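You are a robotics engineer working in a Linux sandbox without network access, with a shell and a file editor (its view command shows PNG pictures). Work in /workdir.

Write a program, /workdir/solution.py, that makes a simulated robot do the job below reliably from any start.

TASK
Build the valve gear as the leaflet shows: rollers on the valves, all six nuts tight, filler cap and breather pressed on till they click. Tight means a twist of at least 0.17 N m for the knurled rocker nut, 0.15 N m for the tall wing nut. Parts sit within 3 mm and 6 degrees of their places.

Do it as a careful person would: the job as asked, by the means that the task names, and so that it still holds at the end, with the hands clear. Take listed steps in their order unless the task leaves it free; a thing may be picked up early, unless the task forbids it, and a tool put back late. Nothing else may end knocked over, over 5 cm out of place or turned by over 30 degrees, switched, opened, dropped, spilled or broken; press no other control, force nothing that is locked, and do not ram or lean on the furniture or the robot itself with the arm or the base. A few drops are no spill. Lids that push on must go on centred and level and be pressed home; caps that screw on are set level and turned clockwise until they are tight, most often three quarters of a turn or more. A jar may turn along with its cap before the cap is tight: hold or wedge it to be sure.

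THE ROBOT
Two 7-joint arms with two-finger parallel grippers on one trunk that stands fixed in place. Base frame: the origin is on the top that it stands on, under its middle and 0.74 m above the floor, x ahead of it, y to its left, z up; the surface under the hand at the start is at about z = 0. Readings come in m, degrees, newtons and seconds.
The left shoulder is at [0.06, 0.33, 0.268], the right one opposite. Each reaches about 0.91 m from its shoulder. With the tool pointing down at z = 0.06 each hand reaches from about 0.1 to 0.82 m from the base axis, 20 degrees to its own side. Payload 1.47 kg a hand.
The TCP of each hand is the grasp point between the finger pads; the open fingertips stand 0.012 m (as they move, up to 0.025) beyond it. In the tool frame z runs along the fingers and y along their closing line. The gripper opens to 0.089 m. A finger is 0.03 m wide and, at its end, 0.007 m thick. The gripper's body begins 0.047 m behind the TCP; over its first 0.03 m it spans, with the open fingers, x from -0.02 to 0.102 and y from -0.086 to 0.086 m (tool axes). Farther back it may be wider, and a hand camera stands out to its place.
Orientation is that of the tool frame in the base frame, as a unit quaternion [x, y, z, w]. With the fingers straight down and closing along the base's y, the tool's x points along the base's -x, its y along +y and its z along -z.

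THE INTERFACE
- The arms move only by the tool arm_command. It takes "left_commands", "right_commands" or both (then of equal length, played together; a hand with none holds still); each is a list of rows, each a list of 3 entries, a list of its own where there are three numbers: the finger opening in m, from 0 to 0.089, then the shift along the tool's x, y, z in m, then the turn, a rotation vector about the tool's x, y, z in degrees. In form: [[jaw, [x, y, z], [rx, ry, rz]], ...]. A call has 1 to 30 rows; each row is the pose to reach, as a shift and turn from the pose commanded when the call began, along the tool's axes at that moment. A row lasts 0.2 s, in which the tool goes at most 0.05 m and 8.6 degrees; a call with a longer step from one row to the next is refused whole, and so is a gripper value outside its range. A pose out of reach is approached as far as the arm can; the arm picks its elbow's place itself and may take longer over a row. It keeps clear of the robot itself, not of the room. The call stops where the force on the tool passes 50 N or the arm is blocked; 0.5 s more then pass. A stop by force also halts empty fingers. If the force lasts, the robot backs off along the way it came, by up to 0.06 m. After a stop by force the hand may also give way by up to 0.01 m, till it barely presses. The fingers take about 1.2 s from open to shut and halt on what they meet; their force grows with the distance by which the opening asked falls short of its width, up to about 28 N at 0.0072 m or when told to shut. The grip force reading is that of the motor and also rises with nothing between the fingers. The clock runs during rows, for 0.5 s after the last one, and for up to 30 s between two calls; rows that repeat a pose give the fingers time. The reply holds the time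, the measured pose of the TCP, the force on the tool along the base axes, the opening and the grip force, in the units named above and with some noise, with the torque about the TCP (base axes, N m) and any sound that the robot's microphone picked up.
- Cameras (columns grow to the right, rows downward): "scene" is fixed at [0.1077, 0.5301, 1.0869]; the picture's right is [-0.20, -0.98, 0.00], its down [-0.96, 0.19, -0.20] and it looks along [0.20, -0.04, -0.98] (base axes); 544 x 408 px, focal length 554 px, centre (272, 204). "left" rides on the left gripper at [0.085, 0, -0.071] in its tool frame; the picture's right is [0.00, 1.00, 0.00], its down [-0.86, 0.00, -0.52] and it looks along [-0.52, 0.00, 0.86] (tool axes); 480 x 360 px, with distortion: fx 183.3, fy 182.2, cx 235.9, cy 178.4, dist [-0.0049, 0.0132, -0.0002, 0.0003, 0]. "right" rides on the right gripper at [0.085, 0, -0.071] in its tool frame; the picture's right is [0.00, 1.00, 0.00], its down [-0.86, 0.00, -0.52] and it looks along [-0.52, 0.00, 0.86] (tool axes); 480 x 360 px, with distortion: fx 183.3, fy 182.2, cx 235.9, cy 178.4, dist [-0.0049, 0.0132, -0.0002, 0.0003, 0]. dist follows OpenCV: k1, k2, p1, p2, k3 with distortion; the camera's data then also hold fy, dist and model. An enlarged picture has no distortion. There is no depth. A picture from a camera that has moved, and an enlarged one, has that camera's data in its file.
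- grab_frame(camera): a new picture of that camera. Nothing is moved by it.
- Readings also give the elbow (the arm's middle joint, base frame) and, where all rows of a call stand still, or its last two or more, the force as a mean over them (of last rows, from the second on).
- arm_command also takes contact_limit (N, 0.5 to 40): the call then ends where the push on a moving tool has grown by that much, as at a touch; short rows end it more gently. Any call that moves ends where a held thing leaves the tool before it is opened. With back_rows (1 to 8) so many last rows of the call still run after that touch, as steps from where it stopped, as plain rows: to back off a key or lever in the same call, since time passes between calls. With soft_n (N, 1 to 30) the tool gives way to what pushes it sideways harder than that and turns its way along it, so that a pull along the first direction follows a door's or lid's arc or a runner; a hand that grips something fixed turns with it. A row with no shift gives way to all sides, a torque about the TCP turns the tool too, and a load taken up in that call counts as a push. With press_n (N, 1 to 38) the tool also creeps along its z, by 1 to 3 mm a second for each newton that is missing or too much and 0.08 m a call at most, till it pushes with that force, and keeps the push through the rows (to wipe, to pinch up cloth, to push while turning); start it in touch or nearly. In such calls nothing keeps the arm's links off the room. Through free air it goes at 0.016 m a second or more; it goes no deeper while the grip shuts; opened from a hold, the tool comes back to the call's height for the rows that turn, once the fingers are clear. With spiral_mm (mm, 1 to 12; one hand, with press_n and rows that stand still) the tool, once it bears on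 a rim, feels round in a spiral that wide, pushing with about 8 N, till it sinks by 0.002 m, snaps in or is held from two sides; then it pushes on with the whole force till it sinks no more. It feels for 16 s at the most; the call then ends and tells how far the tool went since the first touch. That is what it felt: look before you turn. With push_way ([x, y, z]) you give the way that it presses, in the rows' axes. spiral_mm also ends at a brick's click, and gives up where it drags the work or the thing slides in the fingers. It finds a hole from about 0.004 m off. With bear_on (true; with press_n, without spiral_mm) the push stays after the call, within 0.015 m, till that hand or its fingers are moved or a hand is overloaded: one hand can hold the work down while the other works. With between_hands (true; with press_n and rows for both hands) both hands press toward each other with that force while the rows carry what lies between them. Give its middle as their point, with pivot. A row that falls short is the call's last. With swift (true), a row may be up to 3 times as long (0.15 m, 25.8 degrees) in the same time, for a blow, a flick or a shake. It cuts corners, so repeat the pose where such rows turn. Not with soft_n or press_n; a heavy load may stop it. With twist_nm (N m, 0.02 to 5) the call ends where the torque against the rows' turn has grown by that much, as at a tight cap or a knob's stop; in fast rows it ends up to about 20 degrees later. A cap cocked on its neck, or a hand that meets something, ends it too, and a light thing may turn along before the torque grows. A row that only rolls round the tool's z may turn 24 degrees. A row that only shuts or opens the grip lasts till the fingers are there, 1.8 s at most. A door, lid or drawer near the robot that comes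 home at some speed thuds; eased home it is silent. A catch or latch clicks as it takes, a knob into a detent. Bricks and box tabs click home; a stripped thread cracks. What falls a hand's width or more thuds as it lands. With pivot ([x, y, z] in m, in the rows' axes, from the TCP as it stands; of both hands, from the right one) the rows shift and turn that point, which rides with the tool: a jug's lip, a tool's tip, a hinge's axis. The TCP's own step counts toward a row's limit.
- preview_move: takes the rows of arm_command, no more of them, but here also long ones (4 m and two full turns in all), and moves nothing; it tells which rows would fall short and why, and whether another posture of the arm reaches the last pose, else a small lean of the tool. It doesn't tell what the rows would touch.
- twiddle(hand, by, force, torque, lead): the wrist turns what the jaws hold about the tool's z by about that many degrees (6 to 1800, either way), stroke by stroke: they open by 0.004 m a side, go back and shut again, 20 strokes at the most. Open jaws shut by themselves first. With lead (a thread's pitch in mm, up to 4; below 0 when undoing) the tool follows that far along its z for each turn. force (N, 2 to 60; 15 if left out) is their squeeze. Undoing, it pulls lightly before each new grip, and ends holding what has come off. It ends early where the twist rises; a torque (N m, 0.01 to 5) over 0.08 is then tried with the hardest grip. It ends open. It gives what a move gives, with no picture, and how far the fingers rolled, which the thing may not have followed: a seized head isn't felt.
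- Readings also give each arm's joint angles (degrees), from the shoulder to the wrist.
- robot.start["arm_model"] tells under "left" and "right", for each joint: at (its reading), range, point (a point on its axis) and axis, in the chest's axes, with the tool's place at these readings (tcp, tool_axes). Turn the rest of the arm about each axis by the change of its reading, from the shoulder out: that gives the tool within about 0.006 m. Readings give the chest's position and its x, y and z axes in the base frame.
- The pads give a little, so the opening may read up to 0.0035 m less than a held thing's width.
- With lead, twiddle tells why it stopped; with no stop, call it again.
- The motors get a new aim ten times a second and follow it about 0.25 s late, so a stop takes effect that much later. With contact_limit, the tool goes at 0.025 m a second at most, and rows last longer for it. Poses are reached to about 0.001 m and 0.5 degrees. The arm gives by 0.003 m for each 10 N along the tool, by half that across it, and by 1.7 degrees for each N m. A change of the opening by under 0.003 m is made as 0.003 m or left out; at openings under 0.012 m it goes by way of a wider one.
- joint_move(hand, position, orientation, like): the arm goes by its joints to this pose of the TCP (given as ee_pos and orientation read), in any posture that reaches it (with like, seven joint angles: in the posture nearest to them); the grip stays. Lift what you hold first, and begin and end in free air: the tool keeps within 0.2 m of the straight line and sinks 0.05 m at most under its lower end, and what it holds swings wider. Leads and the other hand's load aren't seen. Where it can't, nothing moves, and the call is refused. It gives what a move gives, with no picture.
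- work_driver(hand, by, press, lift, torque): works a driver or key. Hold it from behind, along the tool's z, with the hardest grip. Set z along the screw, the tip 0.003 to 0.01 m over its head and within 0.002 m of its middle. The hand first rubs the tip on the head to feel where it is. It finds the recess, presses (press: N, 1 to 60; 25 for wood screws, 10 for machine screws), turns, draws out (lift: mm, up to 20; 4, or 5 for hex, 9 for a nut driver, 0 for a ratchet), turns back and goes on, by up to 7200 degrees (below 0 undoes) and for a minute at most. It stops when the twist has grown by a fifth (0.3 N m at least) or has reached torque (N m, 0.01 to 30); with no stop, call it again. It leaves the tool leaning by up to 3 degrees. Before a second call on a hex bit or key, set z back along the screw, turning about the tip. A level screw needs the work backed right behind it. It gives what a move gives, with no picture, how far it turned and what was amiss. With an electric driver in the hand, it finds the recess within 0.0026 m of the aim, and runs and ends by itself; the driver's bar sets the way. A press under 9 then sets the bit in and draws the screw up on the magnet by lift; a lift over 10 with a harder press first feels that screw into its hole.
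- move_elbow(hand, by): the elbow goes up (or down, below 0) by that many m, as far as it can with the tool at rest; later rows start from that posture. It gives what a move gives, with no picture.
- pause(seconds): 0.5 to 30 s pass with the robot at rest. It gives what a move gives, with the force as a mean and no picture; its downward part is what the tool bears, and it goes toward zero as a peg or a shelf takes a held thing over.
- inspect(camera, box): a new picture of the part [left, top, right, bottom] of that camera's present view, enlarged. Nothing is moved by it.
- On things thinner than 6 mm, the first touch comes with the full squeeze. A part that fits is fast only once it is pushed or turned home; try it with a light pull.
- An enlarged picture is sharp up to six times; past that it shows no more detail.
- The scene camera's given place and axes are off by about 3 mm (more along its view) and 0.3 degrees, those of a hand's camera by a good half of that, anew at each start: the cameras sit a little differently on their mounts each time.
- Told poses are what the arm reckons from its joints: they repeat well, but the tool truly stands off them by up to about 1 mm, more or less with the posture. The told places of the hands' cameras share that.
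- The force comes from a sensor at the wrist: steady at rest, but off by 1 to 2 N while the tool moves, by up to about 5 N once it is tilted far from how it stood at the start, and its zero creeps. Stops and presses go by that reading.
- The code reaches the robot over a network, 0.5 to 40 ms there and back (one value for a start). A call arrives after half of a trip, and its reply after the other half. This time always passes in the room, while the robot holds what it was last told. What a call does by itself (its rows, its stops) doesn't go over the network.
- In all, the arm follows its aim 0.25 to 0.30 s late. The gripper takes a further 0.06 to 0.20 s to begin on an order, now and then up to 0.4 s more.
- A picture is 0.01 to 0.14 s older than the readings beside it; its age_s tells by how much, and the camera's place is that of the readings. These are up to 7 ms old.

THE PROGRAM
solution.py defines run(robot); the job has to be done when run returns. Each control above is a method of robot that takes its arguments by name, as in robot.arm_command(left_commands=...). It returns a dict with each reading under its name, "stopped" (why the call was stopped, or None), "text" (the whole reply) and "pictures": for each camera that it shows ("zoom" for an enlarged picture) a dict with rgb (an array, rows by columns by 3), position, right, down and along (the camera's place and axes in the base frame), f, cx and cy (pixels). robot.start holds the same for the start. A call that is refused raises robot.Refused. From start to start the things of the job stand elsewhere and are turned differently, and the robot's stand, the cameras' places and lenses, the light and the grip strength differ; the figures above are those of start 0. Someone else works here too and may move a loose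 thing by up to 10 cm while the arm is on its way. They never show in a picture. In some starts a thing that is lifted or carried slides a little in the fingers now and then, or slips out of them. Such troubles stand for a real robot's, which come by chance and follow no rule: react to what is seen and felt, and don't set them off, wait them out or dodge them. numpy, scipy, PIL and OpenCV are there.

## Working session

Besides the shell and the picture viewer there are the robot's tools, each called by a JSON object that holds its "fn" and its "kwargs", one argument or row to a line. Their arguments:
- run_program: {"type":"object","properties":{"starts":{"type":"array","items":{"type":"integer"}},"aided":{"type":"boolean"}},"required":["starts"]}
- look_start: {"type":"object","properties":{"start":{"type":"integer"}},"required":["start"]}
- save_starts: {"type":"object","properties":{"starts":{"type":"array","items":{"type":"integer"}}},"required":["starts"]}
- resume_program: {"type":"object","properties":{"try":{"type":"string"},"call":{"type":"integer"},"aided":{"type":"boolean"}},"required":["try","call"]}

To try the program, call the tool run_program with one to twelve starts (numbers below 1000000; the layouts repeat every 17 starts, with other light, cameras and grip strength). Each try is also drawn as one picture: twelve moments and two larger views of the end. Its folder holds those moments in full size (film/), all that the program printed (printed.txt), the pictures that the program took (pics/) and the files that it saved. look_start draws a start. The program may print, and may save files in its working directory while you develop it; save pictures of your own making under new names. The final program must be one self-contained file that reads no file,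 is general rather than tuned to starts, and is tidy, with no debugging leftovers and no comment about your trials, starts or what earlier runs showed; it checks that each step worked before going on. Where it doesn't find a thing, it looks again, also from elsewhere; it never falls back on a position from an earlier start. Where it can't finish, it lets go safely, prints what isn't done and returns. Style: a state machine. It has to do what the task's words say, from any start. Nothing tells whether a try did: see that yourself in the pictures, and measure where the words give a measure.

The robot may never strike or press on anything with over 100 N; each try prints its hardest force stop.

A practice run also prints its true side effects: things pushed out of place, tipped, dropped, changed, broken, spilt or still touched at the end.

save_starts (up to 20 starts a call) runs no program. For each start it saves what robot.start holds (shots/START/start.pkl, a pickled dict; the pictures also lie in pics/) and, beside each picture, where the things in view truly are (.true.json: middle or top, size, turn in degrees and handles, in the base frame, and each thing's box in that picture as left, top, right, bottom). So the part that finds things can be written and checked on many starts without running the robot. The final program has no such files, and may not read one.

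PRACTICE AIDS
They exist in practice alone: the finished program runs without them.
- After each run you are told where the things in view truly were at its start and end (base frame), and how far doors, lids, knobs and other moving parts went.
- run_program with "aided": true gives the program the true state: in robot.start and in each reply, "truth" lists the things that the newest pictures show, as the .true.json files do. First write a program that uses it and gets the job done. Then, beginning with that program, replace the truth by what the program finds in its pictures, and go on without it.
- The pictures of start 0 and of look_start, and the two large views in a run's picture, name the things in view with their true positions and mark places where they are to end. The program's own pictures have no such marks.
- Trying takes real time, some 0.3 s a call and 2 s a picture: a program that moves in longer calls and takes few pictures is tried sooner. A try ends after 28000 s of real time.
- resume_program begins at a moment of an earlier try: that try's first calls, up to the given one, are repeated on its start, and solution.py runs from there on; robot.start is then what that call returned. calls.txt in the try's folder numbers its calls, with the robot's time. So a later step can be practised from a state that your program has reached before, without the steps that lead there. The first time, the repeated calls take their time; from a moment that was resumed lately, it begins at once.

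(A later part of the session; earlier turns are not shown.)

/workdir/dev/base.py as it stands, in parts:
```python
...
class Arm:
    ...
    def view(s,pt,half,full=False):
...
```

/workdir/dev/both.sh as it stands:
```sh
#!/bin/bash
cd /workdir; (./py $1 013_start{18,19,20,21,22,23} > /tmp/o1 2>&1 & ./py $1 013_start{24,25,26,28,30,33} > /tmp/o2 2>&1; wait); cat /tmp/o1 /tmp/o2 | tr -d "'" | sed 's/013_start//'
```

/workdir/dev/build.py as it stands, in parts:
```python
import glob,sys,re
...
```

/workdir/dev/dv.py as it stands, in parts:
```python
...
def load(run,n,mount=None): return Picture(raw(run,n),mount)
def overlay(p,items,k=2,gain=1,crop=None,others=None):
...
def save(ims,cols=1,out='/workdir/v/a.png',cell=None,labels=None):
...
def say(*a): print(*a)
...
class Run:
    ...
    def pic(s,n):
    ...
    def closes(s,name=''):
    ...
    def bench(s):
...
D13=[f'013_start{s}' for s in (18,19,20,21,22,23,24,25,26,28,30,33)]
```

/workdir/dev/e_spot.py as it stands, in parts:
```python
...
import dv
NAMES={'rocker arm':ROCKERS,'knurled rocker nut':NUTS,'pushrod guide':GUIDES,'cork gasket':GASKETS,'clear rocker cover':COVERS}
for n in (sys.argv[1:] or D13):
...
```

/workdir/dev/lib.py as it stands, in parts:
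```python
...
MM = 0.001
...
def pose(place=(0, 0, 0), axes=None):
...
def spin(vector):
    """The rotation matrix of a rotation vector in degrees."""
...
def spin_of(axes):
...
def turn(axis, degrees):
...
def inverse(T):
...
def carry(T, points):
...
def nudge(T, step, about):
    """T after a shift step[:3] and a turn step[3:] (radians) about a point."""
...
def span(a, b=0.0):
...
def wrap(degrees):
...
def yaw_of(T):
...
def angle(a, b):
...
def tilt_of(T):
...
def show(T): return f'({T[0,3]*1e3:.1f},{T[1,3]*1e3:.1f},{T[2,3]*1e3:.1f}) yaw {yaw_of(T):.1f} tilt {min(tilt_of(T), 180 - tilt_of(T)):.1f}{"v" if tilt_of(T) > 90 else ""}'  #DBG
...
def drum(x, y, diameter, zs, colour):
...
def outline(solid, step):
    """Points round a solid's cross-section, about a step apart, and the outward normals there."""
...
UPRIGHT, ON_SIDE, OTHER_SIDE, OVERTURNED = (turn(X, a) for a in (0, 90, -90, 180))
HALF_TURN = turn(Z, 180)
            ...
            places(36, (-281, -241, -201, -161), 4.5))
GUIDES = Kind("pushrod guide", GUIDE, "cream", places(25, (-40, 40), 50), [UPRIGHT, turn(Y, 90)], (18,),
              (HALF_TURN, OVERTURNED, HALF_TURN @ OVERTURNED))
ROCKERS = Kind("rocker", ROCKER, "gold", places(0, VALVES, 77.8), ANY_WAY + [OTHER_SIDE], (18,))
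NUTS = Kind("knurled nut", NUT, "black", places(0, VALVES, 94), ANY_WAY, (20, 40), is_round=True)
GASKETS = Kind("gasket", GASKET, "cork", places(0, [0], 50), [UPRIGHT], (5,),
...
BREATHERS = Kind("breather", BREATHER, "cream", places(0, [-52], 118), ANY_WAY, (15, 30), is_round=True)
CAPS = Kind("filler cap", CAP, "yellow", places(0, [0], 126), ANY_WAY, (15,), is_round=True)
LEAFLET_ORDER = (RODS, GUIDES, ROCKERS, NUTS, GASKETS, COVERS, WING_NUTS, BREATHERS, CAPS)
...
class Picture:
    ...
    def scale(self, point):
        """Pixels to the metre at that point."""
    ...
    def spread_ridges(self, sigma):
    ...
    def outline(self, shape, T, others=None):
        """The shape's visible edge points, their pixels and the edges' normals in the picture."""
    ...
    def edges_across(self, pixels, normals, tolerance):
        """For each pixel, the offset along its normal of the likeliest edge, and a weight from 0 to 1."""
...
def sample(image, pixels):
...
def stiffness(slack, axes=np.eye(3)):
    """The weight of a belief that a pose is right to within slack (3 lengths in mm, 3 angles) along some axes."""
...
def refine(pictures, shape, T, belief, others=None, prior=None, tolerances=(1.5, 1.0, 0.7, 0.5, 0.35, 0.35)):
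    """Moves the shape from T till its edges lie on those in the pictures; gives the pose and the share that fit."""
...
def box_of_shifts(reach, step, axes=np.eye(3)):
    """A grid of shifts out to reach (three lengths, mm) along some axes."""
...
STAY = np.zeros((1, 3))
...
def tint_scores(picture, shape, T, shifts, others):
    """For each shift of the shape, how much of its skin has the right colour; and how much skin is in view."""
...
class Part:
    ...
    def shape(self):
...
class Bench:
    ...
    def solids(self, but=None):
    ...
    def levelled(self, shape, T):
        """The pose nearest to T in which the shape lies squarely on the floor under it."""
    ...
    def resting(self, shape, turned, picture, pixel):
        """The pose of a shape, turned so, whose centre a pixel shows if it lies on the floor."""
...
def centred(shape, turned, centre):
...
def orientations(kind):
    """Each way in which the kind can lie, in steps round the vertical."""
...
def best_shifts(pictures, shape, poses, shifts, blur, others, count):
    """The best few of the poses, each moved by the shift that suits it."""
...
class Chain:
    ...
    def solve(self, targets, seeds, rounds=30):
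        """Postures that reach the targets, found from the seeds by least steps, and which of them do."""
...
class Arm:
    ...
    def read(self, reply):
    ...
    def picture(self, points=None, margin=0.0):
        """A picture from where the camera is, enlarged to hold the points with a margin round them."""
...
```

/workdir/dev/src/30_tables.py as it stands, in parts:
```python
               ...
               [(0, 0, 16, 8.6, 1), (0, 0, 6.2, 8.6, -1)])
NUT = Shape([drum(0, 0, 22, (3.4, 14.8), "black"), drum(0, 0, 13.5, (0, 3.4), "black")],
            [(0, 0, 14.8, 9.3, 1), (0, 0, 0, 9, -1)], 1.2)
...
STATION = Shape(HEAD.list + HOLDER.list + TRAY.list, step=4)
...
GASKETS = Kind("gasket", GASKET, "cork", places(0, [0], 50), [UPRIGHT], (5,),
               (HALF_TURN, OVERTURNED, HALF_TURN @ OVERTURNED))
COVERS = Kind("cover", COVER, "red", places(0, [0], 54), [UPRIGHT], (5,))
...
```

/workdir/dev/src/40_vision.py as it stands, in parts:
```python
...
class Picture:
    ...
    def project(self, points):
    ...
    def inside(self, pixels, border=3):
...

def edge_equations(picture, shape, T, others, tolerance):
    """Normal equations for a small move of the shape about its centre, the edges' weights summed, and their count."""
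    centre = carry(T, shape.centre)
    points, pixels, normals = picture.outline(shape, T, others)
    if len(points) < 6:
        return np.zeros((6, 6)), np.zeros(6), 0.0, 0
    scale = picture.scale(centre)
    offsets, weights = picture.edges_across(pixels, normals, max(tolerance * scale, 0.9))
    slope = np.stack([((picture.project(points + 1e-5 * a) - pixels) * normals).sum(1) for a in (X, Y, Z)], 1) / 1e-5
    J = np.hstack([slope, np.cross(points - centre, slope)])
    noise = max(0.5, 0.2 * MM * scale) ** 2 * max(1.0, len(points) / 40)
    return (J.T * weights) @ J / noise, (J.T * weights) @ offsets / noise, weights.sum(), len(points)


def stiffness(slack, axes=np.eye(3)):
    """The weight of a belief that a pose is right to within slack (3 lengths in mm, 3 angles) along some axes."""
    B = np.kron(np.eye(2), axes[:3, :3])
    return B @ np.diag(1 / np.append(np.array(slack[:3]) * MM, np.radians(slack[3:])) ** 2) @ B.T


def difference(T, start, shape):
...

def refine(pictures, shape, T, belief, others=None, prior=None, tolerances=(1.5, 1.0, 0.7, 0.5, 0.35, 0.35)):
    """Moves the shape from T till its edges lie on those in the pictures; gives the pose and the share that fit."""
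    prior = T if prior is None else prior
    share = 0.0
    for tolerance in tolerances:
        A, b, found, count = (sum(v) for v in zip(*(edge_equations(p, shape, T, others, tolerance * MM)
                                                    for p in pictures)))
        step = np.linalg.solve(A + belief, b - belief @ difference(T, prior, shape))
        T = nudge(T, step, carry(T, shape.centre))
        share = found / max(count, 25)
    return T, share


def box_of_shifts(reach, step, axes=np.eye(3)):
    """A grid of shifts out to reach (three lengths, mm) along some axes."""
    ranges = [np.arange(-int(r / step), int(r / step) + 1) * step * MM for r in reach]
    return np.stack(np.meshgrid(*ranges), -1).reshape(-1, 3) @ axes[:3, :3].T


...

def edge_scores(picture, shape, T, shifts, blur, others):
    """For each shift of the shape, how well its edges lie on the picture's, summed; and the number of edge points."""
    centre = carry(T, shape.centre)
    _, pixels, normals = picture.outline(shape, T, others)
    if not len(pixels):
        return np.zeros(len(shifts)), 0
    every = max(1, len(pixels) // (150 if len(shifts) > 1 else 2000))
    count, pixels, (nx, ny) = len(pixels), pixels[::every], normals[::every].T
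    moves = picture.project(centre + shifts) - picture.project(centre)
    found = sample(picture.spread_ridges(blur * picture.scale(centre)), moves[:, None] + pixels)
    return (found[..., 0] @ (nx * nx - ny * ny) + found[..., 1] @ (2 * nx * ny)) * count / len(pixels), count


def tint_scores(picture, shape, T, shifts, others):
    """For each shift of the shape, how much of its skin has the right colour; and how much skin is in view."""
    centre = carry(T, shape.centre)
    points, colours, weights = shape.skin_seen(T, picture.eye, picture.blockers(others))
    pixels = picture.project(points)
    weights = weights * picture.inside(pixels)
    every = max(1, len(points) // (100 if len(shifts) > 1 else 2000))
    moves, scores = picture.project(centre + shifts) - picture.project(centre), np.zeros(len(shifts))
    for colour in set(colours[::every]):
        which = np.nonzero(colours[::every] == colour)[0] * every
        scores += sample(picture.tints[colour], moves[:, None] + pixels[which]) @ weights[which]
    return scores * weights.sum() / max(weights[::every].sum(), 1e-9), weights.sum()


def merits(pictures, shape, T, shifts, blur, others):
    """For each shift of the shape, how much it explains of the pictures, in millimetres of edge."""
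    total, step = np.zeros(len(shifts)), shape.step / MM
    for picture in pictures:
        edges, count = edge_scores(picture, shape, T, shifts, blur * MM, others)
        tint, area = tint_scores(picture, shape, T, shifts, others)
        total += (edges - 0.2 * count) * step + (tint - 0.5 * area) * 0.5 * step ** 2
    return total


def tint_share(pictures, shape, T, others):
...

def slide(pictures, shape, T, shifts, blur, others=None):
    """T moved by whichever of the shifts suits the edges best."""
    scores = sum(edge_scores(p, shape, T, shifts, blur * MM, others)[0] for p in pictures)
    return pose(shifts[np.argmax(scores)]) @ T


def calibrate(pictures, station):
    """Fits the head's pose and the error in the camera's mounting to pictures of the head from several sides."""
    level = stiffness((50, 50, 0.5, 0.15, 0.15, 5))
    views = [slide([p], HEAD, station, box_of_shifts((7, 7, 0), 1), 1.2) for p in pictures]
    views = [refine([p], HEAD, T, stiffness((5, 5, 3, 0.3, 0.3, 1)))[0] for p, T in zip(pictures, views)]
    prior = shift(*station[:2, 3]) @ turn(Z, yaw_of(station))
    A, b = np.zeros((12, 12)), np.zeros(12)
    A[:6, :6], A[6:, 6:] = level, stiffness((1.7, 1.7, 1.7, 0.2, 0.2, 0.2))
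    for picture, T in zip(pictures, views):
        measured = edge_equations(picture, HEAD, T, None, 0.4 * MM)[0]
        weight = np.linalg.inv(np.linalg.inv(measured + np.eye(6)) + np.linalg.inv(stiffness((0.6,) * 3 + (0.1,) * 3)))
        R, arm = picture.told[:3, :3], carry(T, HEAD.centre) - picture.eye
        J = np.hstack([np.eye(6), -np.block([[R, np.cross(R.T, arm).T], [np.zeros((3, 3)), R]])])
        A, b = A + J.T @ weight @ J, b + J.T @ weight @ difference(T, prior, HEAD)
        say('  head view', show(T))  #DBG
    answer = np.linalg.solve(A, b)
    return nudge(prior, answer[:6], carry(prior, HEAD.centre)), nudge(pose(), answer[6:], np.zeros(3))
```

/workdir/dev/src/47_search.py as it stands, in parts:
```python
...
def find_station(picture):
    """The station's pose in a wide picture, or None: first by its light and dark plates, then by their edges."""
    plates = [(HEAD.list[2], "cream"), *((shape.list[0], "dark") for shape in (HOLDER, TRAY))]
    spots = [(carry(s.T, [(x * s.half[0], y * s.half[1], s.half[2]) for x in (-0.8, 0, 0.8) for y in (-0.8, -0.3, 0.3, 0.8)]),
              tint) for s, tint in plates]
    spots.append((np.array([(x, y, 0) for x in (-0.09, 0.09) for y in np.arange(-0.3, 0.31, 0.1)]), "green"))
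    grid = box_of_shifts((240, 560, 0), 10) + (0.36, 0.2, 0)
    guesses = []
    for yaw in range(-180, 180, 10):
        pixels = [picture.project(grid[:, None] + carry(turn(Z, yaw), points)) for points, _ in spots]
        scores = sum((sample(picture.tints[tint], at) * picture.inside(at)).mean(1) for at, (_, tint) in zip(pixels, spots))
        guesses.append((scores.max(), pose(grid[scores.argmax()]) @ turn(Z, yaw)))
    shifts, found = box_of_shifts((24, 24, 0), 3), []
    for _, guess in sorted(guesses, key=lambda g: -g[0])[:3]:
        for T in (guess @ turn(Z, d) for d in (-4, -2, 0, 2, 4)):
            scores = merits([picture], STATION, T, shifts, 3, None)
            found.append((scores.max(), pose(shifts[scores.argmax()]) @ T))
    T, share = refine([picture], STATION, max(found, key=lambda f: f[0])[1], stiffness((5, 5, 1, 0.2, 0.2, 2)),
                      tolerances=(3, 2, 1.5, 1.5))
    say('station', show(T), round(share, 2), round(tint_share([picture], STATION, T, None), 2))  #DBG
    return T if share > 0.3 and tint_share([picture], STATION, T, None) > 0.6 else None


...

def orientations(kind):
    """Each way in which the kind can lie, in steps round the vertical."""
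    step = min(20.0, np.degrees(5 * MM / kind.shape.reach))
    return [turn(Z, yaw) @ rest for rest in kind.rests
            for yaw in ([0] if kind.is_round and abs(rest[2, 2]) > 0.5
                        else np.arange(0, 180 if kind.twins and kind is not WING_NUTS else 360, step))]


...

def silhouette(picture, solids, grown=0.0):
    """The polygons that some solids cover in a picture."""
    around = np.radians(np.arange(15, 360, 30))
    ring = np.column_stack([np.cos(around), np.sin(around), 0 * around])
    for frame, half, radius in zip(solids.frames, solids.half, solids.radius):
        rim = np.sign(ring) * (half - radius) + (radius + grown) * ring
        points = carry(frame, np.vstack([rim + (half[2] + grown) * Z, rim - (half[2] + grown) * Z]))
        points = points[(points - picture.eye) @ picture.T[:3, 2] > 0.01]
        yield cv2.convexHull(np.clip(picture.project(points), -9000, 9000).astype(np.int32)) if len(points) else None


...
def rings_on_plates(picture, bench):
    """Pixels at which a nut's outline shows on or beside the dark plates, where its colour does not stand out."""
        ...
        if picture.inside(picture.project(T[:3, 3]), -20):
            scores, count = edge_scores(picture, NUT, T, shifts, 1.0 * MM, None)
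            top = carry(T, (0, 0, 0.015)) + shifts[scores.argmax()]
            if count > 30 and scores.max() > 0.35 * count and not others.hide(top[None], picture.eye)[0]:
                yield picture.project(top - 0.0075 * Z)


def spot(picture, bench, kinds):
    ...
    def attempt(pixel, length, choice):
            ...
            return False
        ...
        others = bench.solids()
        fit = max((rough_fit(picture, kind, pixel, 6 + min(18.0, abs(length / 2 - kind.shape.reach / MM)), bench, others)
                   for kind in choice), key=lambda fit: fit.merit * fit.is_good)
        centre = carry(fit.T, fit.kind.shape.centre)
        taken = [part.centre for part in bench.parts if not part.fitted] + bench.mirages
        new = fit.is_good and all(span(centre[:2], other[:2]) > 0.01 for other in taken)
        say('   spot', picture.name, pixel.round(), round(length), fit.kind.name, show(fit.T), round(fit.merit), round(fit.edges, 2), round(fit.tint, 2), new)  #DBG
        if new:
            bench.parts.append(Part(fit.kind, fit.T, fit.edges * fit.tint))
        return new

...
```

View /workdir/v/a.png

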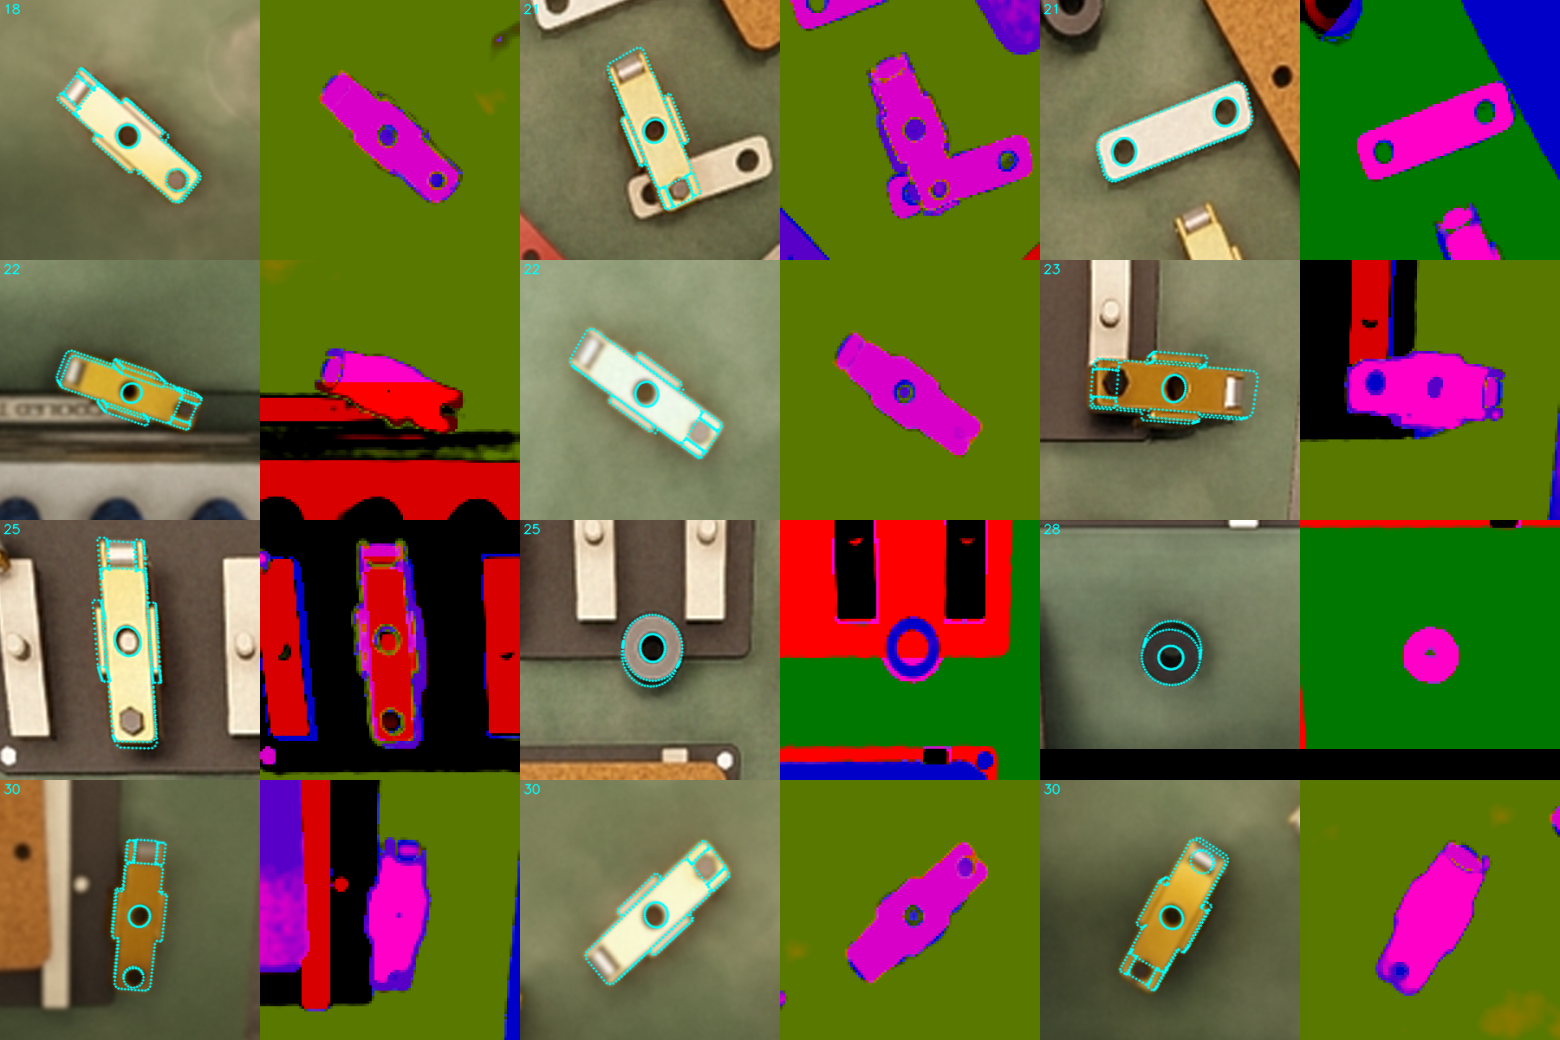

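```bash
cd /workdir; cat > dev/e_rivals.py <<'E'
from dv import *
NAMES={'rocker arm':ROCKERS,'knurled rocker nut':NUTS,'pushrod guide':GUIDES}
for n in sys.argv[1:]:
    r=Run(n); b=r.bench(); o=b.solids(); out=[]; t=time.time()
    for nm,c,th,ps in r.closes():
        if nm not in NAMES or not th or len(ps)<2: continue
        K=NAMES[nm]; cands=[]
        for k in {ROCKERS:(ROCKERS,GUIDES,CAPS),GUIDES:(GUIDES,ROCKERS),NUTS:(NUTS,BREATHERS)}[K]:
            for rest in k.rests:
                poses=[centred(k.shape,T,c) for T in orientations(k) if np.allclose(T[2,:3],rest[2,:3])]
                best=best_shifts(ps,k.shape,poses,box_of_shifts((6,6,6),3),2.2,o,1)
                if k is ROCKERS or (k is NUTS and rest is ON_SIDE): best+=[centred(k.shape,HALF_TURN@pose(axes=best[0][:3,:3]),carry(best[0],k.shape.centre))]
                for T in best:
                    ls=[T]+[centred(k.shape,pose(axes=spin(spin(Z*w)@X*l)@T[:3,:3]),carry(T,k.shape.centre)) for l in k.leans for w in range(0,360,45)]
                    for T in best_shifts(ps,k.shape,ls,box_of_shifts((4,4,4),2),1.3,o,1)+[T]:
                        T,_=refine(ps,k.shape,T,stiffness((5,5,5,12,12,12)),o,tolerances=(2,1.5,1,0.7,0.5,0.5,0.4)); cands.append((k.name,T))
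        out.append((K.name,th,[p.name for p in ps],cands))
    pickle.dump(out,open(r.d+'/rivals.pkl','wb')); print(n,len(out),round(time.time()-t))
E
dev/both.sh dev/e_rivals.py | tr '\n' ' '
cat > dev/e_score.py <<'E'
from dv import *
KIND={k.name:k for k in LEAFLET_ORDER}
def right(name,th,kn,T):
    if kn!=name: return False
    k=KIND[kn]; tl=tilt_of(T)
    if k is GUIDES: tl=min(tl,180-tl)
    if span(carry(T,k.shape.centre),th['centre'])>0.005 or abs(tl-th['tilt'])>12: return False
    if k is ROCKERS and abs(wrap(yaw_of(T)-th['yaw']-90))>12: return False
    return True
def feats(ps,shape,T,o):
    f=collections.Counter(); st=shape.step/MM
    for p in ps:
        pts,px,nr=p.outline(shape,T,o); sc=p.scale(T[:3,3])*MM
        if len(px)<5: continue
        d2=np.c_[nr[:,0]**2-nr[:,1]**2,2*nr[:,0]*nr[:,1]]
        s=(sample(p.spread_ridges(0.7*sc),px[None])[0]*d2).sum(1)
        off,w=p.edges_across(px,nr,max(0.9,0.5*sc))
        q=px+off[:,None]*nr; con=np.linalg.norm(sample(p.tones,(q+0.8*sc*nr)[None])[0]-sample(p.tones,(q-0.8*sc*nr)[None])[0],axis=1)
        D=((px[:,None]-px[None])**2).sum(2)/sc**2; dens=(np.exp(-D/2/1.0**2)*np.maximum(0,d2@d2.T)).sum(1); u=2.5/dens
        f['n']+=len(px)*st; f['s']+=s.sum()*st; f['w']+=w.sum()*st; f['nu']+=u.sum(); f['su']+=s@u; f['wu']+=w@u; f['cu']+=(w*np.tanh(con/0.5))@u
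        t,a=tint_scores(p,shape,T,STAY,o); f['t']+=t[0]*st*st*2; f['a']+=a*st*st*2
        f['sil']+=0
    return f
import collections
rows=[]
for n in D13:
    r=Run(n); o=r.bench().solids()
    for name,th,ns,cands in pickle.load(open(r.d+'/rivals.pkl','rb')):
        ps=[r.pic(i) for i in ns]
        rows.append((r.start,name,th,[(right(name,th,kn,T),kn,T,feats(ps,KIND[kn].shape,T,o)) for kn,T in cands]))
pickle.dump(rows,open('/tmp/rows.pkl','wb'))
E
./py dev/e_score.py
cat > /tmp/b.py <<'E'
from dv import *
rows=pickle.load(open('/tmp/rows.pkl','rb'))
S={'now':lambda f:f['s']-.2*f['n']+.25*(f['t']-.5*f['a']),
'su':lambda f:f['su']-.2*f['nu']+.25*(f['t']-.5*f['a']),
'wu':lambda f:f['wu']-.25*f['nu']+.25*(f['t']-.5*f['a']),
'wu.1':lambda f:f['wu']-.25*f['nu']+.1*(f['t']-.5*f['a']),
'wu0':lambda f:f['wu']-.25*f['nu'],
'cu':lambda f:f['cu']-.15*f['nu']+.1*(f['t']-.5*f['a']),
'cu0':lambda f:f['cu']-.15*f['nu'],
'cu.3':lambda f:f['cu']-.3*f['nu']+.1*(f['t']-.5*f['a'])}
print('no true cand',[(s,n,th['centre'],th['tilt']) for s,n,th,c in rows if not any(x[0] for x in c)])
for k,fn in S.items():
    o=k.ljust(6)
    for name in ('rocker','pushrod guide','knurled nut'):
        m=[(max(fn(x[3]) for x in c if x[0])-max(fn(x[3]) for x in c if not x[0] and (x[1]!=n or min(span(spin_of(x[2]@inverse(y[2]))) if n=='rocker' else angle(x[2][:3,2],y[2][:3,2]) if n[0]=='k' else 90-abs(90-angle(x[2][:3,2],y[2][:3,2])) for y in c if y[0])>45))) for s,n,th,c in rows if n==name and any(x[0] for x in c)]
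        o+=f' | {name[:4]} {np.sort(m)[:5].round()} med {np.median(m):.0f}'
    print(o)
E
./py /tmp/b.py
```

```text
18 10 17 19 10 16 20 10 16 21 9 15 22 10 17 23 10 16 24 10 17 25 10 17 26 10 17 28 10 17 30 10 16 33 10 18 no true cand [(18, 'pushrod guide', [0.135, 0.243, 0.005], 0), (20, 'rocker', [0.343, 0.618, 0.013], 18)]
now    | rock [-48. -32. -27. -22. -22.] med 63 | push [220. 243. 311. 311. 330.] med 347 | knur [-56.  -6.  23.  32.  33.] med 50
su     | rock [33. 50. 57. 67. 73.] med 105 | push [152. 232. 237. 264. 271.] med 312 | knur [-32. -15.  34.  43.  44.] med 55
wu     | rock [31. 56. 67. 72. 72.] med 102 | push [152. 217. 218. 239. 242.] med 286 | knur [-2.  4. 32. 32. 32.] med 40
wu.1   | rock [20. 46. 61. 63. 67.] med 91 | push [173. 202. 206. 212. 226.] med 259 | knur [-6. -4. 31. 31. 33.] med 40
wu0    | rock [12. 40. 57. 57. 58.] med 83 | push [171. 187. 191. 209. 211.] med 238 | knur [-10. -10.  30.  30.  30.] med 39
cu     | rock [37. 59. 70. 70. 78.] med 106 | push [180. 203. 208. 211. 221.] med 261 | knur [-13. -10.  22.  22.  23.] med 39
cu0    | rock [29. 53. 60. 67. 73.] med 96 | push [165. 194. 197. 208. 211.] med 243 | knur [-16. -16.  19.  20.  21.] med 38
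cu.3   | rock [30. 52. 56. 67. 68.] med 100 | push [193. 194. 205. 206. 207.] med 260 | knur [-11.  -4.  29.  30.  31.] med 48
```

```bash
cd /workdir; cat > /tmp/b.py <<'E'
from dv import *
KIND={k.name:k for k in LEAFLET_ORDER}
rows=pickle.load(open('/tmp/rows.pkl','rb')); fn=lambda f:f['wu']-.25*f['nu']+.25*(f['t']-.5*f['a'])
ims=[];labs=[]
for s,n,th,c in rows:
    good=[x for x in c if x[0]]; c=sorted(c,key=lambda x:-fn(x[3]))
    bad=[x for x in c if not x[0] and good and (x[1]!=n or min(angle(x[2][:3,2],y[2][:3,2]) for y in good)>45)]
    if not good or (n[0]=='k' and (max(fn(x[3]) for x in good)-fn(bad[0][3])<20 or th['tilt']>60)):
        r=Run(f'013_start{s}'); ns=next(x[2] for x in pickle.load(open(r.d+'/rivals.pkl','rb')) if x[1]==th)
        print(s,n,th['centre'],th['tilt'],th['yaw'],[(x[0],x[1][:4],round(tilt_of(x[2])),round(fn(x[3]))) for x in c[:4]],(carry(c[0][2],KIND[c[0][1]].shape.centre)*1e3).round())
        for i in ns:
            p=r.pic(i); a=overlay(p,[(KIND[c[0][1]].shape,c[0][2])],k=2,gain=1.6,crop=20); ims.append(a); labs.append(s)
save(ims,6,labels=labs,cell=(280,280))
E
./py /tmp/b.py
```

```text
18 pushrod guide [0.135, 0.243, 0.005] 0 -96.0 [(False, 'push', 13, 457), (False, 'push', 13, 457), (False, 'rock', 161, 202), (False, 'rock', 163, 195)] [135. 242.   5.]
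20 rocker [0.343, 0.618, 0.013] 18 -108.0 [(False, 'rock', 0, 400), (False, 'rock', 0, 400), (False, 'rock', 173, 386), (False, 'rock', 173, 384)] [343. 618.  12.]
21 knurled nut [0.33, 0.725, 0.011] 90 90.0 [(False, 'knur', 173, 106), (True, 'knur', 91, 104), (False, 'knur', 166, 99), (False, 'knur', 127, 96)] [331. 725.  10.]
33 knurled nut [0.21, 0.228, 0.011] 90 89.0 [(False, 'knur', 79, 61), (True, 'knur', 93, 58), (False, 'knur', 39, 54), (False, 'knur', 162, 52)] [206. 227.   6.]
```

View /workdir/v/a.png

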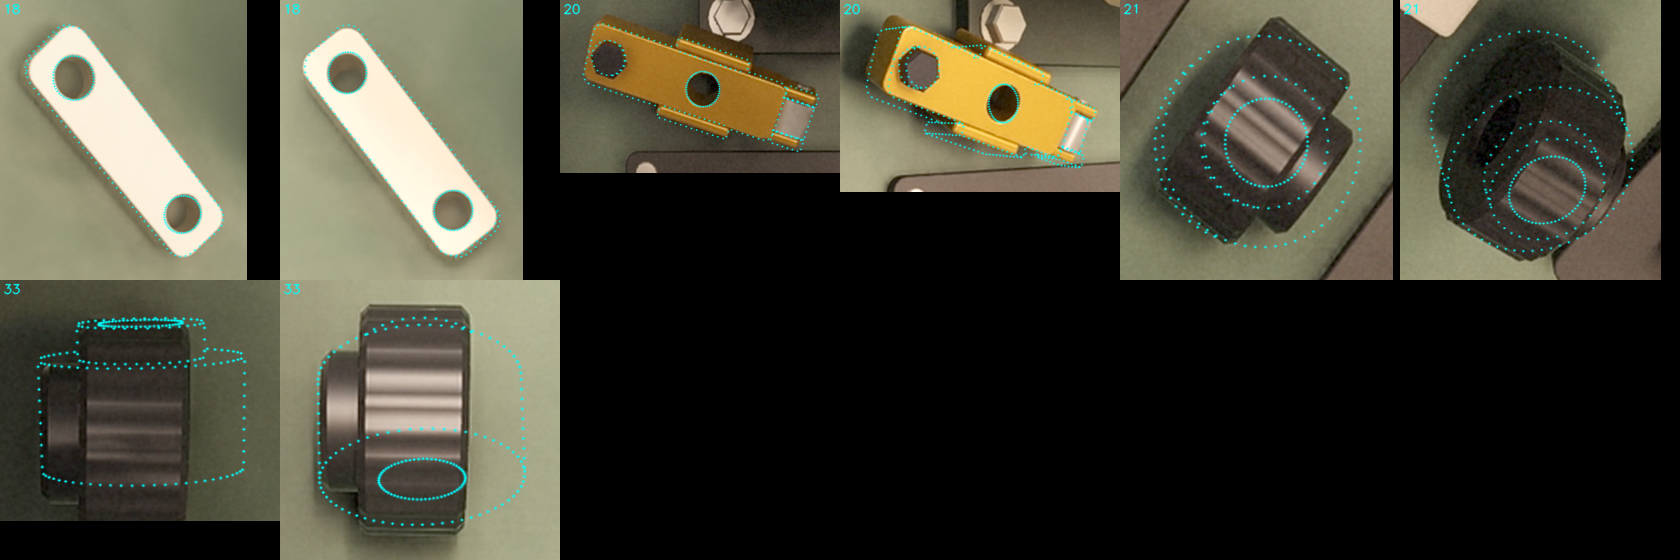

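```bash
cd /workdir; python3 - <<'E'
f='dev/src/30_tables.py'; s=open(f).read()
s=s.replace('(3.4, 14.8), "black"), drum(0, 0, 13.5, (0, 3.4)','(4, 14.8), "black"), drum(0, 0, 13.5, (0, 4)')
open(f,'w').write(s)
f='dev/src/40_vision.py'; s=open(f).read()
a=s.index('def edge_scores'); b=s.index('def tint_scores')
s=s[:a]+'''def edge_lengths(pixels, normals, every, width):
    """The length of edge (pixels) that every so many points stand for; edges that coincide are counted once."""
    at = (pixels / width).astype(np.float32)
    ways = np.column_stack([normals[:, 0] ** 2 - normals[:, 1] ** 2, 2 * normals[:, 0] * normals[:, 1]]).astype(np.float32)
    apart = (at[::every] ** 2).sum(1)[:, None] + (at ** 2).sum(1) - 2 * at[::every] @ at.T
    crowd = (np.maximum(0, 1 - apart) * np.maximum(0, ways[::every] @ ways.T)).sum(1)
    return every * width * 4 / 3 / crowd, ways[::every]


def edge_scores(picture, shape, T, shifts, blur, others):
    """For each shift of the shape, the length of its edges that lie on the picture's; and the length in view."""
    centre = carry(T, shape.centre)
    _, pixels, normals = picture.outline(shape, T, others)
    if not len(pixels):
        return np.zeros(len(shifts)), 0
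    every, scale = max(1, len(pixels) // 140), picture.scale(centre)
    lengths, ways = edge_lengths(pixels, normals, every, max(1.4 * shape.step, 1.6 * blur) * scale)
    moves = picture.project(centre + shifts) - picture.project(centre)
    found = sample(picture.spread_ridges(blur * scale), moves[:, None] + pixels[::every])
    return found.reshape(len(shifts), -1) @ (ways * lengths[:, None]).ravel() / scale, lengths.sum() / scale


def edges_found(picture, shape, T, others):
    """The length of the shape's edges that lie closely on the picture's, and the length in view."""
    _, pixels, normals = picture.outline(shape, T, others)
    if not len(pixels):
        return 0.0, 0.0
    scale = picture.scale(carry(T, shape.centre))
    lengths = edge_lengths(pixels, normals, 1, 1.4 * shape.step * scale)[0] / scale
    return picture.edges_across(pixels, normals, max(0.9, 0.5 * MM * scale))[1] @ lengths, lengths.sum()


'''+s[b:]
a=s.index('def merits'); b=s.index('def slide')
s=s[:a]+'''def merit(edges, length, tint, area):
    """How much a shape explains of a picture, in millimetres of edge."""
    return (edges - 0.25 * length) / MM + 0.25 * (tint - 0.5 * area) / MM ** 2


def merits(pictures, shape, T, shifts, blur, others):
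    return sum(merit(*edge_scores(p, shape, T, shifts, blur * MM, others), *tint_scores(p, shape, T, shifts, others))
               for p in pictures)


'''+s[b:]
s=s.replace("weights = weights * picture.inside(pixels)","weights = weights * picture.inside(pixels) * (1.4 * shape.step) ** 2")
s=s.replace('''"""For each shift of the shape, how much of its skin has the right colour; and how much skin is in view."""''','''"""For each shift of the shape, the area of its skin that has the right colour; and the area in view."""''')
s=s.replace("max(weights[::every].sum(), 1e-9)","max(weights[::every].sum(), 1e-12)")
open(f,'w').write(s)
f='dev/src/47_search.py'; s=open(f).read()
s=s.replace('''    T, share = refine([picture], STATION, max(found, key=lambda f: f[0])[1], stiffness((5, 5, 1, 0.2, 0.2, 2)),
                      tolerances=(3, 2, 1.5, 1.5))
    say('station', show(T), round(share, 2), round(tint_share([picture], STATION, T, None), 2))  #DBG
    return T if share > 0.3 and tint_share([picture], STATION, T, None) > 0.6 else None
''','''    fit = Fit.of([picture], STATION, max(found, key=lambda f: f[0])[1], stiffness((5, 5, 1, 0.2, 0.2, 2)), None,
                 tolerances=(3, 2, 1.5, 1.5))
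    say('station', fit)  #DBG
    return fit.T if fit.edges > 0.3 and fit.tint > 0.6 else None
''')
a=s.index('def orientations'); b=s.index('def silhouette')
s=s[:a]+'''def headings(kind, rest):
    """A way of lying, in steps round the vertical."""
    if kind.is_round and abs(rest[2, 2]) > 0.5:
        return [rest]
    step = min(15.0, np.degrees(5 * MM / kind.shape.reach))
    return [turn(Z, yaw) @ rest for yaw in np.arange(0, 180 if len(kind.twins) > 1 else 360, step)]


def about_centre(shape, T, vector):
    return nudge(T, np.append(np.zeros(3), np.radians(vector)), carry(T, shape.centre))


def best_shifts(pictures, shape, poses, shifts, blur, others, count):
    """The best few of the poses, each moved by the shift that suits it."""
    found = []
    for T in poses:
        scores = merits(pictures, shape, T, shifts, blur, others)
        found.append((scores.max(), pose(shifts[scores.argmax()]) @ T))
    return [T for _, T in sorted(found, key=lambda f: -f[0])[:count]]


@dataclass
class Fit:
    """A pose of a shape, with how much it explains and the shares of its edges and colour that are there."""
    T: np.ndarray
    merit: float
    edges: float
    tint: float

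    @staticmethod
    def at(pictures, shape, T, others):
        edges, length, tint, area = np.sum([(*edges_found(p, shape, T, others), scores[0], area) for p in pictures
                                            for scores, area in [tint_scores(p, shape, T, STAY, others)]], 0)
        return Fit(T, merit(edges, length, tint, area), edges / max(length, 0.04), tint / max(area, 5e-5))

    @staticmethod
    def of(pictures, shape, T, belief, others, **options):
        return Fit.at(pictures, shape, refine(pictures, shape, T, belief, others, **options), others)

    @property
    def is_good(self):
        return self.edges > 0.4 and self.tint > 0.4

    def __repr__(self): return f'<{show(self.T)} m{self.merit:.0f} e{self.edges:.2f} t{self.tint:.2f}>'  #DBG


def best_of(fits):
    return max(fits, key=lambda fit: fit.merit)


def rough_fit(picture, kind, pixel, reach, bench, others):
    """The best pose of a part that lies flat about where a pixel of one picture points."""
    step, shape, poses = max(2.0, reach / 7), kind.shape, []
    for rest in kind.rests:
        lying = [bench.resting(shape, turned, picture, pixel) for turned in headings(kind, rest)]
        poses += best_shifts([picture], shape, lying, box_of_shifts((reach, reach, 0), step), 0.7 * step, others, 2)
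    return best_of(Fit.of([picture], shape, T, stiffness((4, 4, 1, 3, 3, 8)), others, tolerances=(2, 1.5, 1, 0.8))
                   for T in poses)


def full_fit(pictures, kind, centre, bench, others):
    """The best pose of a part near a point, whichever way it lies or leans, from pictures of several sides."""
    shape, fits = kind.shape, []
    for rest in kind.rests:
        poses = [centred(shape, turned, centre) for turned in headings(kind, rest)]
        poses = best_shifts(pictures, shape, poses, box_of_shifts((7.5, 7.5, 7.5), 2.5), 1.7, others, 3)
        if kind is ROCKERS:
            poses = [poses[0], about_centre(shape, poses[0], 180 * Z)]
        for T in poses:
            leaning = [about_centre(shape, T, spin(Z * way) @ X * lean) for lean in kind.leans for way in range(0, 360, 45)]
            fits += [Fit.of(pictures, shape, start, stiffness((5, 5, 5, 12, 12, 12)), others, tolerances=(2, 1.4, 1, 0.7))
                     for start in [T] + best_shifts(pictures, shape, leaning, box_of_shifts((3, 3, 3), 1.5), 1, others, 2)]
    return polished(pictures, shape, [fit.T for fit in sorted(fits, key=lambda fit: -fit.merit)[:3]], bench, others)


def polished(pictures, shape, poses, bench, others):
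    """The best close fit from some poses; lying squarely on the floor is preferred where it explains as much."""
    free = best_of(Fit.of(pictures, shape, T, stiffness((5, 5, 5, 12, 12, 12)), others,
                          tolerances=(1, 0.7, 0.5, 0.5, 0.4)) for T in poses)
    flat = Fit.of(pictures, shape, bench.levelled(shape, free.T), stiffness((2, 2, 0.5, 0.3, 0.3, 3)), others,
                  tolerances=(1, 0.6, 0.4, 0.4))
    return flat if flat.merit > 0.94 * free.merit else free


'''+s[b:]
s=s.replace('''        fit = max((rough_fit(picture, kind, pixel, 6 + min(18.0, abs(length / 2 - kind.shape.reach / MM)), bench, others)
                   for kind in choice), key=lambda fit: fit.merit * fit.is_good)
        centre = carry(fit.T, fit.kind.shape.centre)''','''        fits = {kind: rough_fit(picture, kind, pixel, 6 + min(20.0, abs(length / 2 - kind.shape.reach / MM)), bench, others)
                for kind in choice}
        kind, fit = max(fits.items(), key=lambda item: item[1].merit * item[1].is_good)
        centre = carry(fit.T, kind.shape.centre)''')
s=s.replace("fit.kind.name, show(fit.T), round(fit.merit), round(fit.edges, 2), round(fit.tint, 2), new)","kind.name, fit, new)").replace("Part(fit.kind, fit.T","Part(kind, fit.T")
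s=s.replace("scores, count = edge_scores(picture, NUT","scores, length = edge_scores(picture, NUT").replace("count > 30 and scores.max() > 0.35 * count","length > 0.04 and scores.max() > 0.4 * length")
open(f,'w').write(s)
f='dev/src/40_vision.py'; s=open(f).read()
a=s.index('def edge_equations'); b=s.index('def stiffness')
t=s[a:b].replace("Normal equations for a small move of the shape about its centre, the edges' weights summed, and their count.","Normal equations for a small move of the shape about its centre.").replace("np.zeros(6), 0.0, 0","np.zeros(6)").replace(", weights.sum(), len(points)\n","\n")
s=s[:a]+t+s[b:]
a=s.index('def refine'); b=s.index('def box_of')
s=s[:a]+'''def refine(pictures, shape, T, belief, others=None, prior=None, tolerances=(1.5, 1.0, 0.7, 0.5, 0.35, 0.35)):
    """Moves the shape from T till its edges lie on those in the pictures, looking ever less far (mm) for them."""
    prior = T if prior is None else prior
    for tolerance in tolerances:
        A, b = (sum(v) for v in zip(*(edge_equations(p, shape, T, others, tolerance * MM) for p in pictures)))
        T = nudge(T, np.linalg.solve(A + belief, b - belief @ difference(T, prior, shape)), carry(T, shape.centre))
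    return T


'''+s[b:]
s=s.replace("stiffness((5, 5, 3, 0.3, 0.3, 1)))[0] for","stiffness((5, 5, 3, 0.3, 0.3, 1))) for")
open(f,'w').write(s)
E
cat > dev/e_close.py <<'E'
from dv import *
NAMES={'rocker arm':ROCKERS,'knurled rocker nut':NUTS,'pushrod guide':GUIDES,'cork gasket':GASKETS,'clear rocker cover':COVERS}
rng=np.random.default_rng(0)
for n in sys.argv[1:]:
    r=Run(n); b=r.bench(); o=b.solids(); out=[]; t=time.time(); es=[]; res=[]
    for nm,c,th,ps in r.closes():
        if nm not in NAMES or not th or len(ps)<2: continue
        k=NAMES[nm]; f=full_fit(ps,k,c+rng.uniform(-.004,.004,3),b,o); tl=tilt_of(f.T); tl=min(tl,180-tl) if len(k.twins)>1 else tl
        dy=0 if k.is_round else wrap(yaw_of(f.T)-th['yaw']-90); dy=dy if k is ROCKERS else (dy+90)%180-90
        e=(carry(f.T,k.shape.centre)-c)*1e3; es.append(f.edges); res.append((k.name,[p.name for p in ps],f.T,f.edges,f.tint))
        if span(e[:2])>3.5 or abs(e[2])>2.5 or abs(tl-th['tilt'])>3.5 or abs(dy)>3 or not f.is_good: out.append(f"{k.name[-5:]} {e.round(1)} tilt {tl:.0f}/{th['tilt']} dy{dy:.0f} e{f.edges:.2f} t{f.tint:.2f} v{angle(ps[0].eye-c,ps[1].eye-c):.0f}")
    pickle.dump(res,open(r.d+'/fits.pkl','wb'))
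    print(n,round(time.time()-t),np.sort(es)[:2].round(2),out)
E
dev/both.sh dev/e_close.py;  rm -f /tmp/spot.log; dev/both.sh dev/e_spot.py
```

```text
18 20 [0.6  0.66] []
19 20 [0.72 0.73] [d nut [ 1.2 -0.1  0.1] tilt 5/0 dy0 e0.80 t0.59 v26]
20 19 [0.7  0.72] []
21 17 [0.68 0.69] []
22 19 [0.66 0.67] []
23 18 [0.67 0.71] []
24 20 [0.71 0.72] [ocker [-0.3  1.2 -0.8] tilt 18/18 dy3 e0.72 t0.95 v35]
25 20 [0.66 0.69] []
26 19 [0.66 0.68] []
28 19 [0.67 0.72] []
30 18 [0.6  0.68] []
33 18 [0.65 0.69] [d nut [-0.6  1.  -0.5] tilt 4/0 dy0 e0.83 t0.57 v36]
18 8s maxerr 5.8 minedges 0.40 [MISS rocker [0.273, 0.643, 0.014] ] [ther [ 64 -92] 0.51]
19 12s maxerr 3.3 minedges 0.52 [] [ther [79 68] 0.61,  cap [ -36 -218] 0.73, uide [ 37 281] 0.36,  nut [ 43 109] 0.21]
20 11s maxerr 3.4 minedges 0.35 [MISS rocker [0.281, 0.738, 0.017] ] [ther [ -16 -129] 0.58,  cap [ -37 -222] 0.68]
21 9s maxerr 3.9 minedges 0.37 [MISS rocker [0.411, 0.417, 0.011] , MISS pushrod guide [0.359, 0.441, 0.005] , MISS pushrod guide [0.437, 0.42, 0.005] , MISS gasket [0.392, 0.575, 0.01] ] [ cap [ -10 -212] 0.72, ther [ 72 -68] 0.57]
22 11s maxerr 3.3 minedges 0.38 [MISS rocker [0.328, 0.435, 0.018] ] [ther [-86 -85] 0.50]
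23 13s maxerr 3.9 minedges 0.33 [] [ther [113 -21] 0.46,  cap [ -27 -220] 0.81]
24 11s maxerr 4.7 minedges 0.39 [MISS rocker [0.274, 0.596, 0.016] ] [ther [-195  148] 0.85,  cap [ -14 -228] 0.72,  nut [112  82] 0.29]
25 10s maxerr 3.0 minedges 0.40 [MISS rocker [0.328, 0.495, 0.018] ] [ther [-44 136] 0.41,  cap [ -37 -226] 0.86]
26 12s maxerr 3.2 minedges 0.29 [] [ cap [ -20 -222] 0.75, ther [ -46 -289] 0.28, ther [-140  -94] 0.79]
28 12s maxerr 2.6 minedges 0.45 [MISS knurled nut [0.501, 0.586, 0.008] ] [ther [75 23] 0.47,  cap [ -37 -216] 0.68]
30 13s maxerr 7.1 minedges 0.38 [] [ther [-138  103] 0.61,  cap [ -10 -223] 0.62]
33 13s maxerr 2.5 minedges 0.41 [] [ cap [ -18 -210] 0.34, ther [ -75 -110] 0.43]
```

```bash
cd /workdir; awk '/^==/{n=$2} /gasket|cover/{print n,$0}' /tmp/spot.log | cut -c10-150 | sort | head -40
```

```text
18    spot 10 [203. 199.] 220 gasket <(425.1,611.5,5.6) yaw 5.9 tilt 5.5 m1589 e0.79 t0.99> True
18    spot 5 [200. 196.] 221 cover <(448.4,195.5,0.2) yaw 2.5 tilt 3.7 m994 e0.49 t0.81> True
18    spot 5 [201. 182.] 222 cover <(407.4,203.1,0.3) yaw -5.0 tilt 3.1 m1215 e0.56 t0.86> True
18    spot 5 [334. 193.] 232 gasket <(450.9,582.7,4.5) yaw 0.5 tilt 2.0 m1181 e0.74 t0.95> True
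19    spot 5 [ 78. 159.] 271 cover <(353.4,-118.0,0.7) yaw -175.9 tilt 1.0 m1194 e0.54 t0.96> True
19    spot 5 [210. 176.] 222 gasket <(401.7,225.0,4.8) yaw -0.4 tilt 2.8 m1316 e0.85 t0.93> True
21    spot 4 [219. 183.] 217 cover <(418.0,254.1,0.3) yaw -0.3 tilt 3.1 m900 e0.48 t0.79> True
22    spot 7 [140. 192.] 236 cover <(437.8,33.4,0.2) yaw -0.2 tilt 3.6 m971 e0.47 t0.81> True
22    spot 7 [262. 194.] 220 gasket <(452.5,376.3,4.1) yaw 0.2 tilt 2.0 m1154 e0.72 t0.94> True
23    spot 7 [193. 187.] 216 cover <(428.0,177.6,0.1) yaw 14.5 tilt 1.7 m1163 e0.55 t0.85> True
23    spot 7 [332. 194.] 226 gasket <(452.2,580.3,4.2) yaw -179.8 tilt 2.0 m1117 e0.77 t0.94> True
25    spot 5 [164. 197.] 229 cover <(448.8,96.1,0.4) yaw 1.7 tilt 4.3 m1038 e0.51 t0.80> True
25    spot 5 [297. 194.] 223 gasket <(450.6,479.4,4.4) yaw -179.4 tilt 2.4 m1128 e0.75 t0.90> True
26    spot 4 [247. 172.] 214 cover <(384.5,330.7,-0.1) yaw 9.4 tilt 0.1 m576 e0.50 t0.58> True
26    spot 4 [396. 174.] 198 gasket <(399.4,737.1,4.5) yaw 0.7 tilt 1.7 m335 e0.82 t0.29> False
26    spot 5 [248. 189.] 220 cover <(429.2,333.0,-0.1) yaw 7.9 tilt 3.2 m1066 e0.49 t0.84> True
26    spot 5 [368. 192.] 231 gasket <(450.9,680.4,4.3) yaw 0.5 tilt 1.2 m1118 e0.78 t0.94> True
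26    spot 9 [162. 214.] 224 gasket <(399.4,728.9,9.1) yaw 0.2 tilt 1.6 m1473 e0.73 t0.98> True
28    spot 7 [188. 178.] 219 cover <(402.3,166.8,0.1) yaw 0.6 tilt 1.7 m1108 e0.54 t0.84> True
28    spot 7 [318. 176.] 227 gasket <(400.5,529.6,4.9) yaw -179.8 tilt 2.3 m1284 e0.81 t0.93> True
30    spot 5 [231. 194.] 218 cover <(443.4,284.8,-0.0) yaw 4.9 tilt 3.7 m998 e0.44 t0.85> True
30    spot 5 [371. 191.] 179 gasket <(444.4,660.7,4.3) yaw 3.4 tilt 1.9 m1193 e0.68 t0.95> True
33    spot 7 [136. 183.] 242 cover <(414.2,28.6,0.1) yaw 8.4 tilt 1.6 m1181 e0.54 t0.85> True
33    spot 7 [262. 194.] 221 gasket <(451.9,378.9,4.5) yaw 0.4 tilt 3.2 m1352 e0.83 t0.97> True
```

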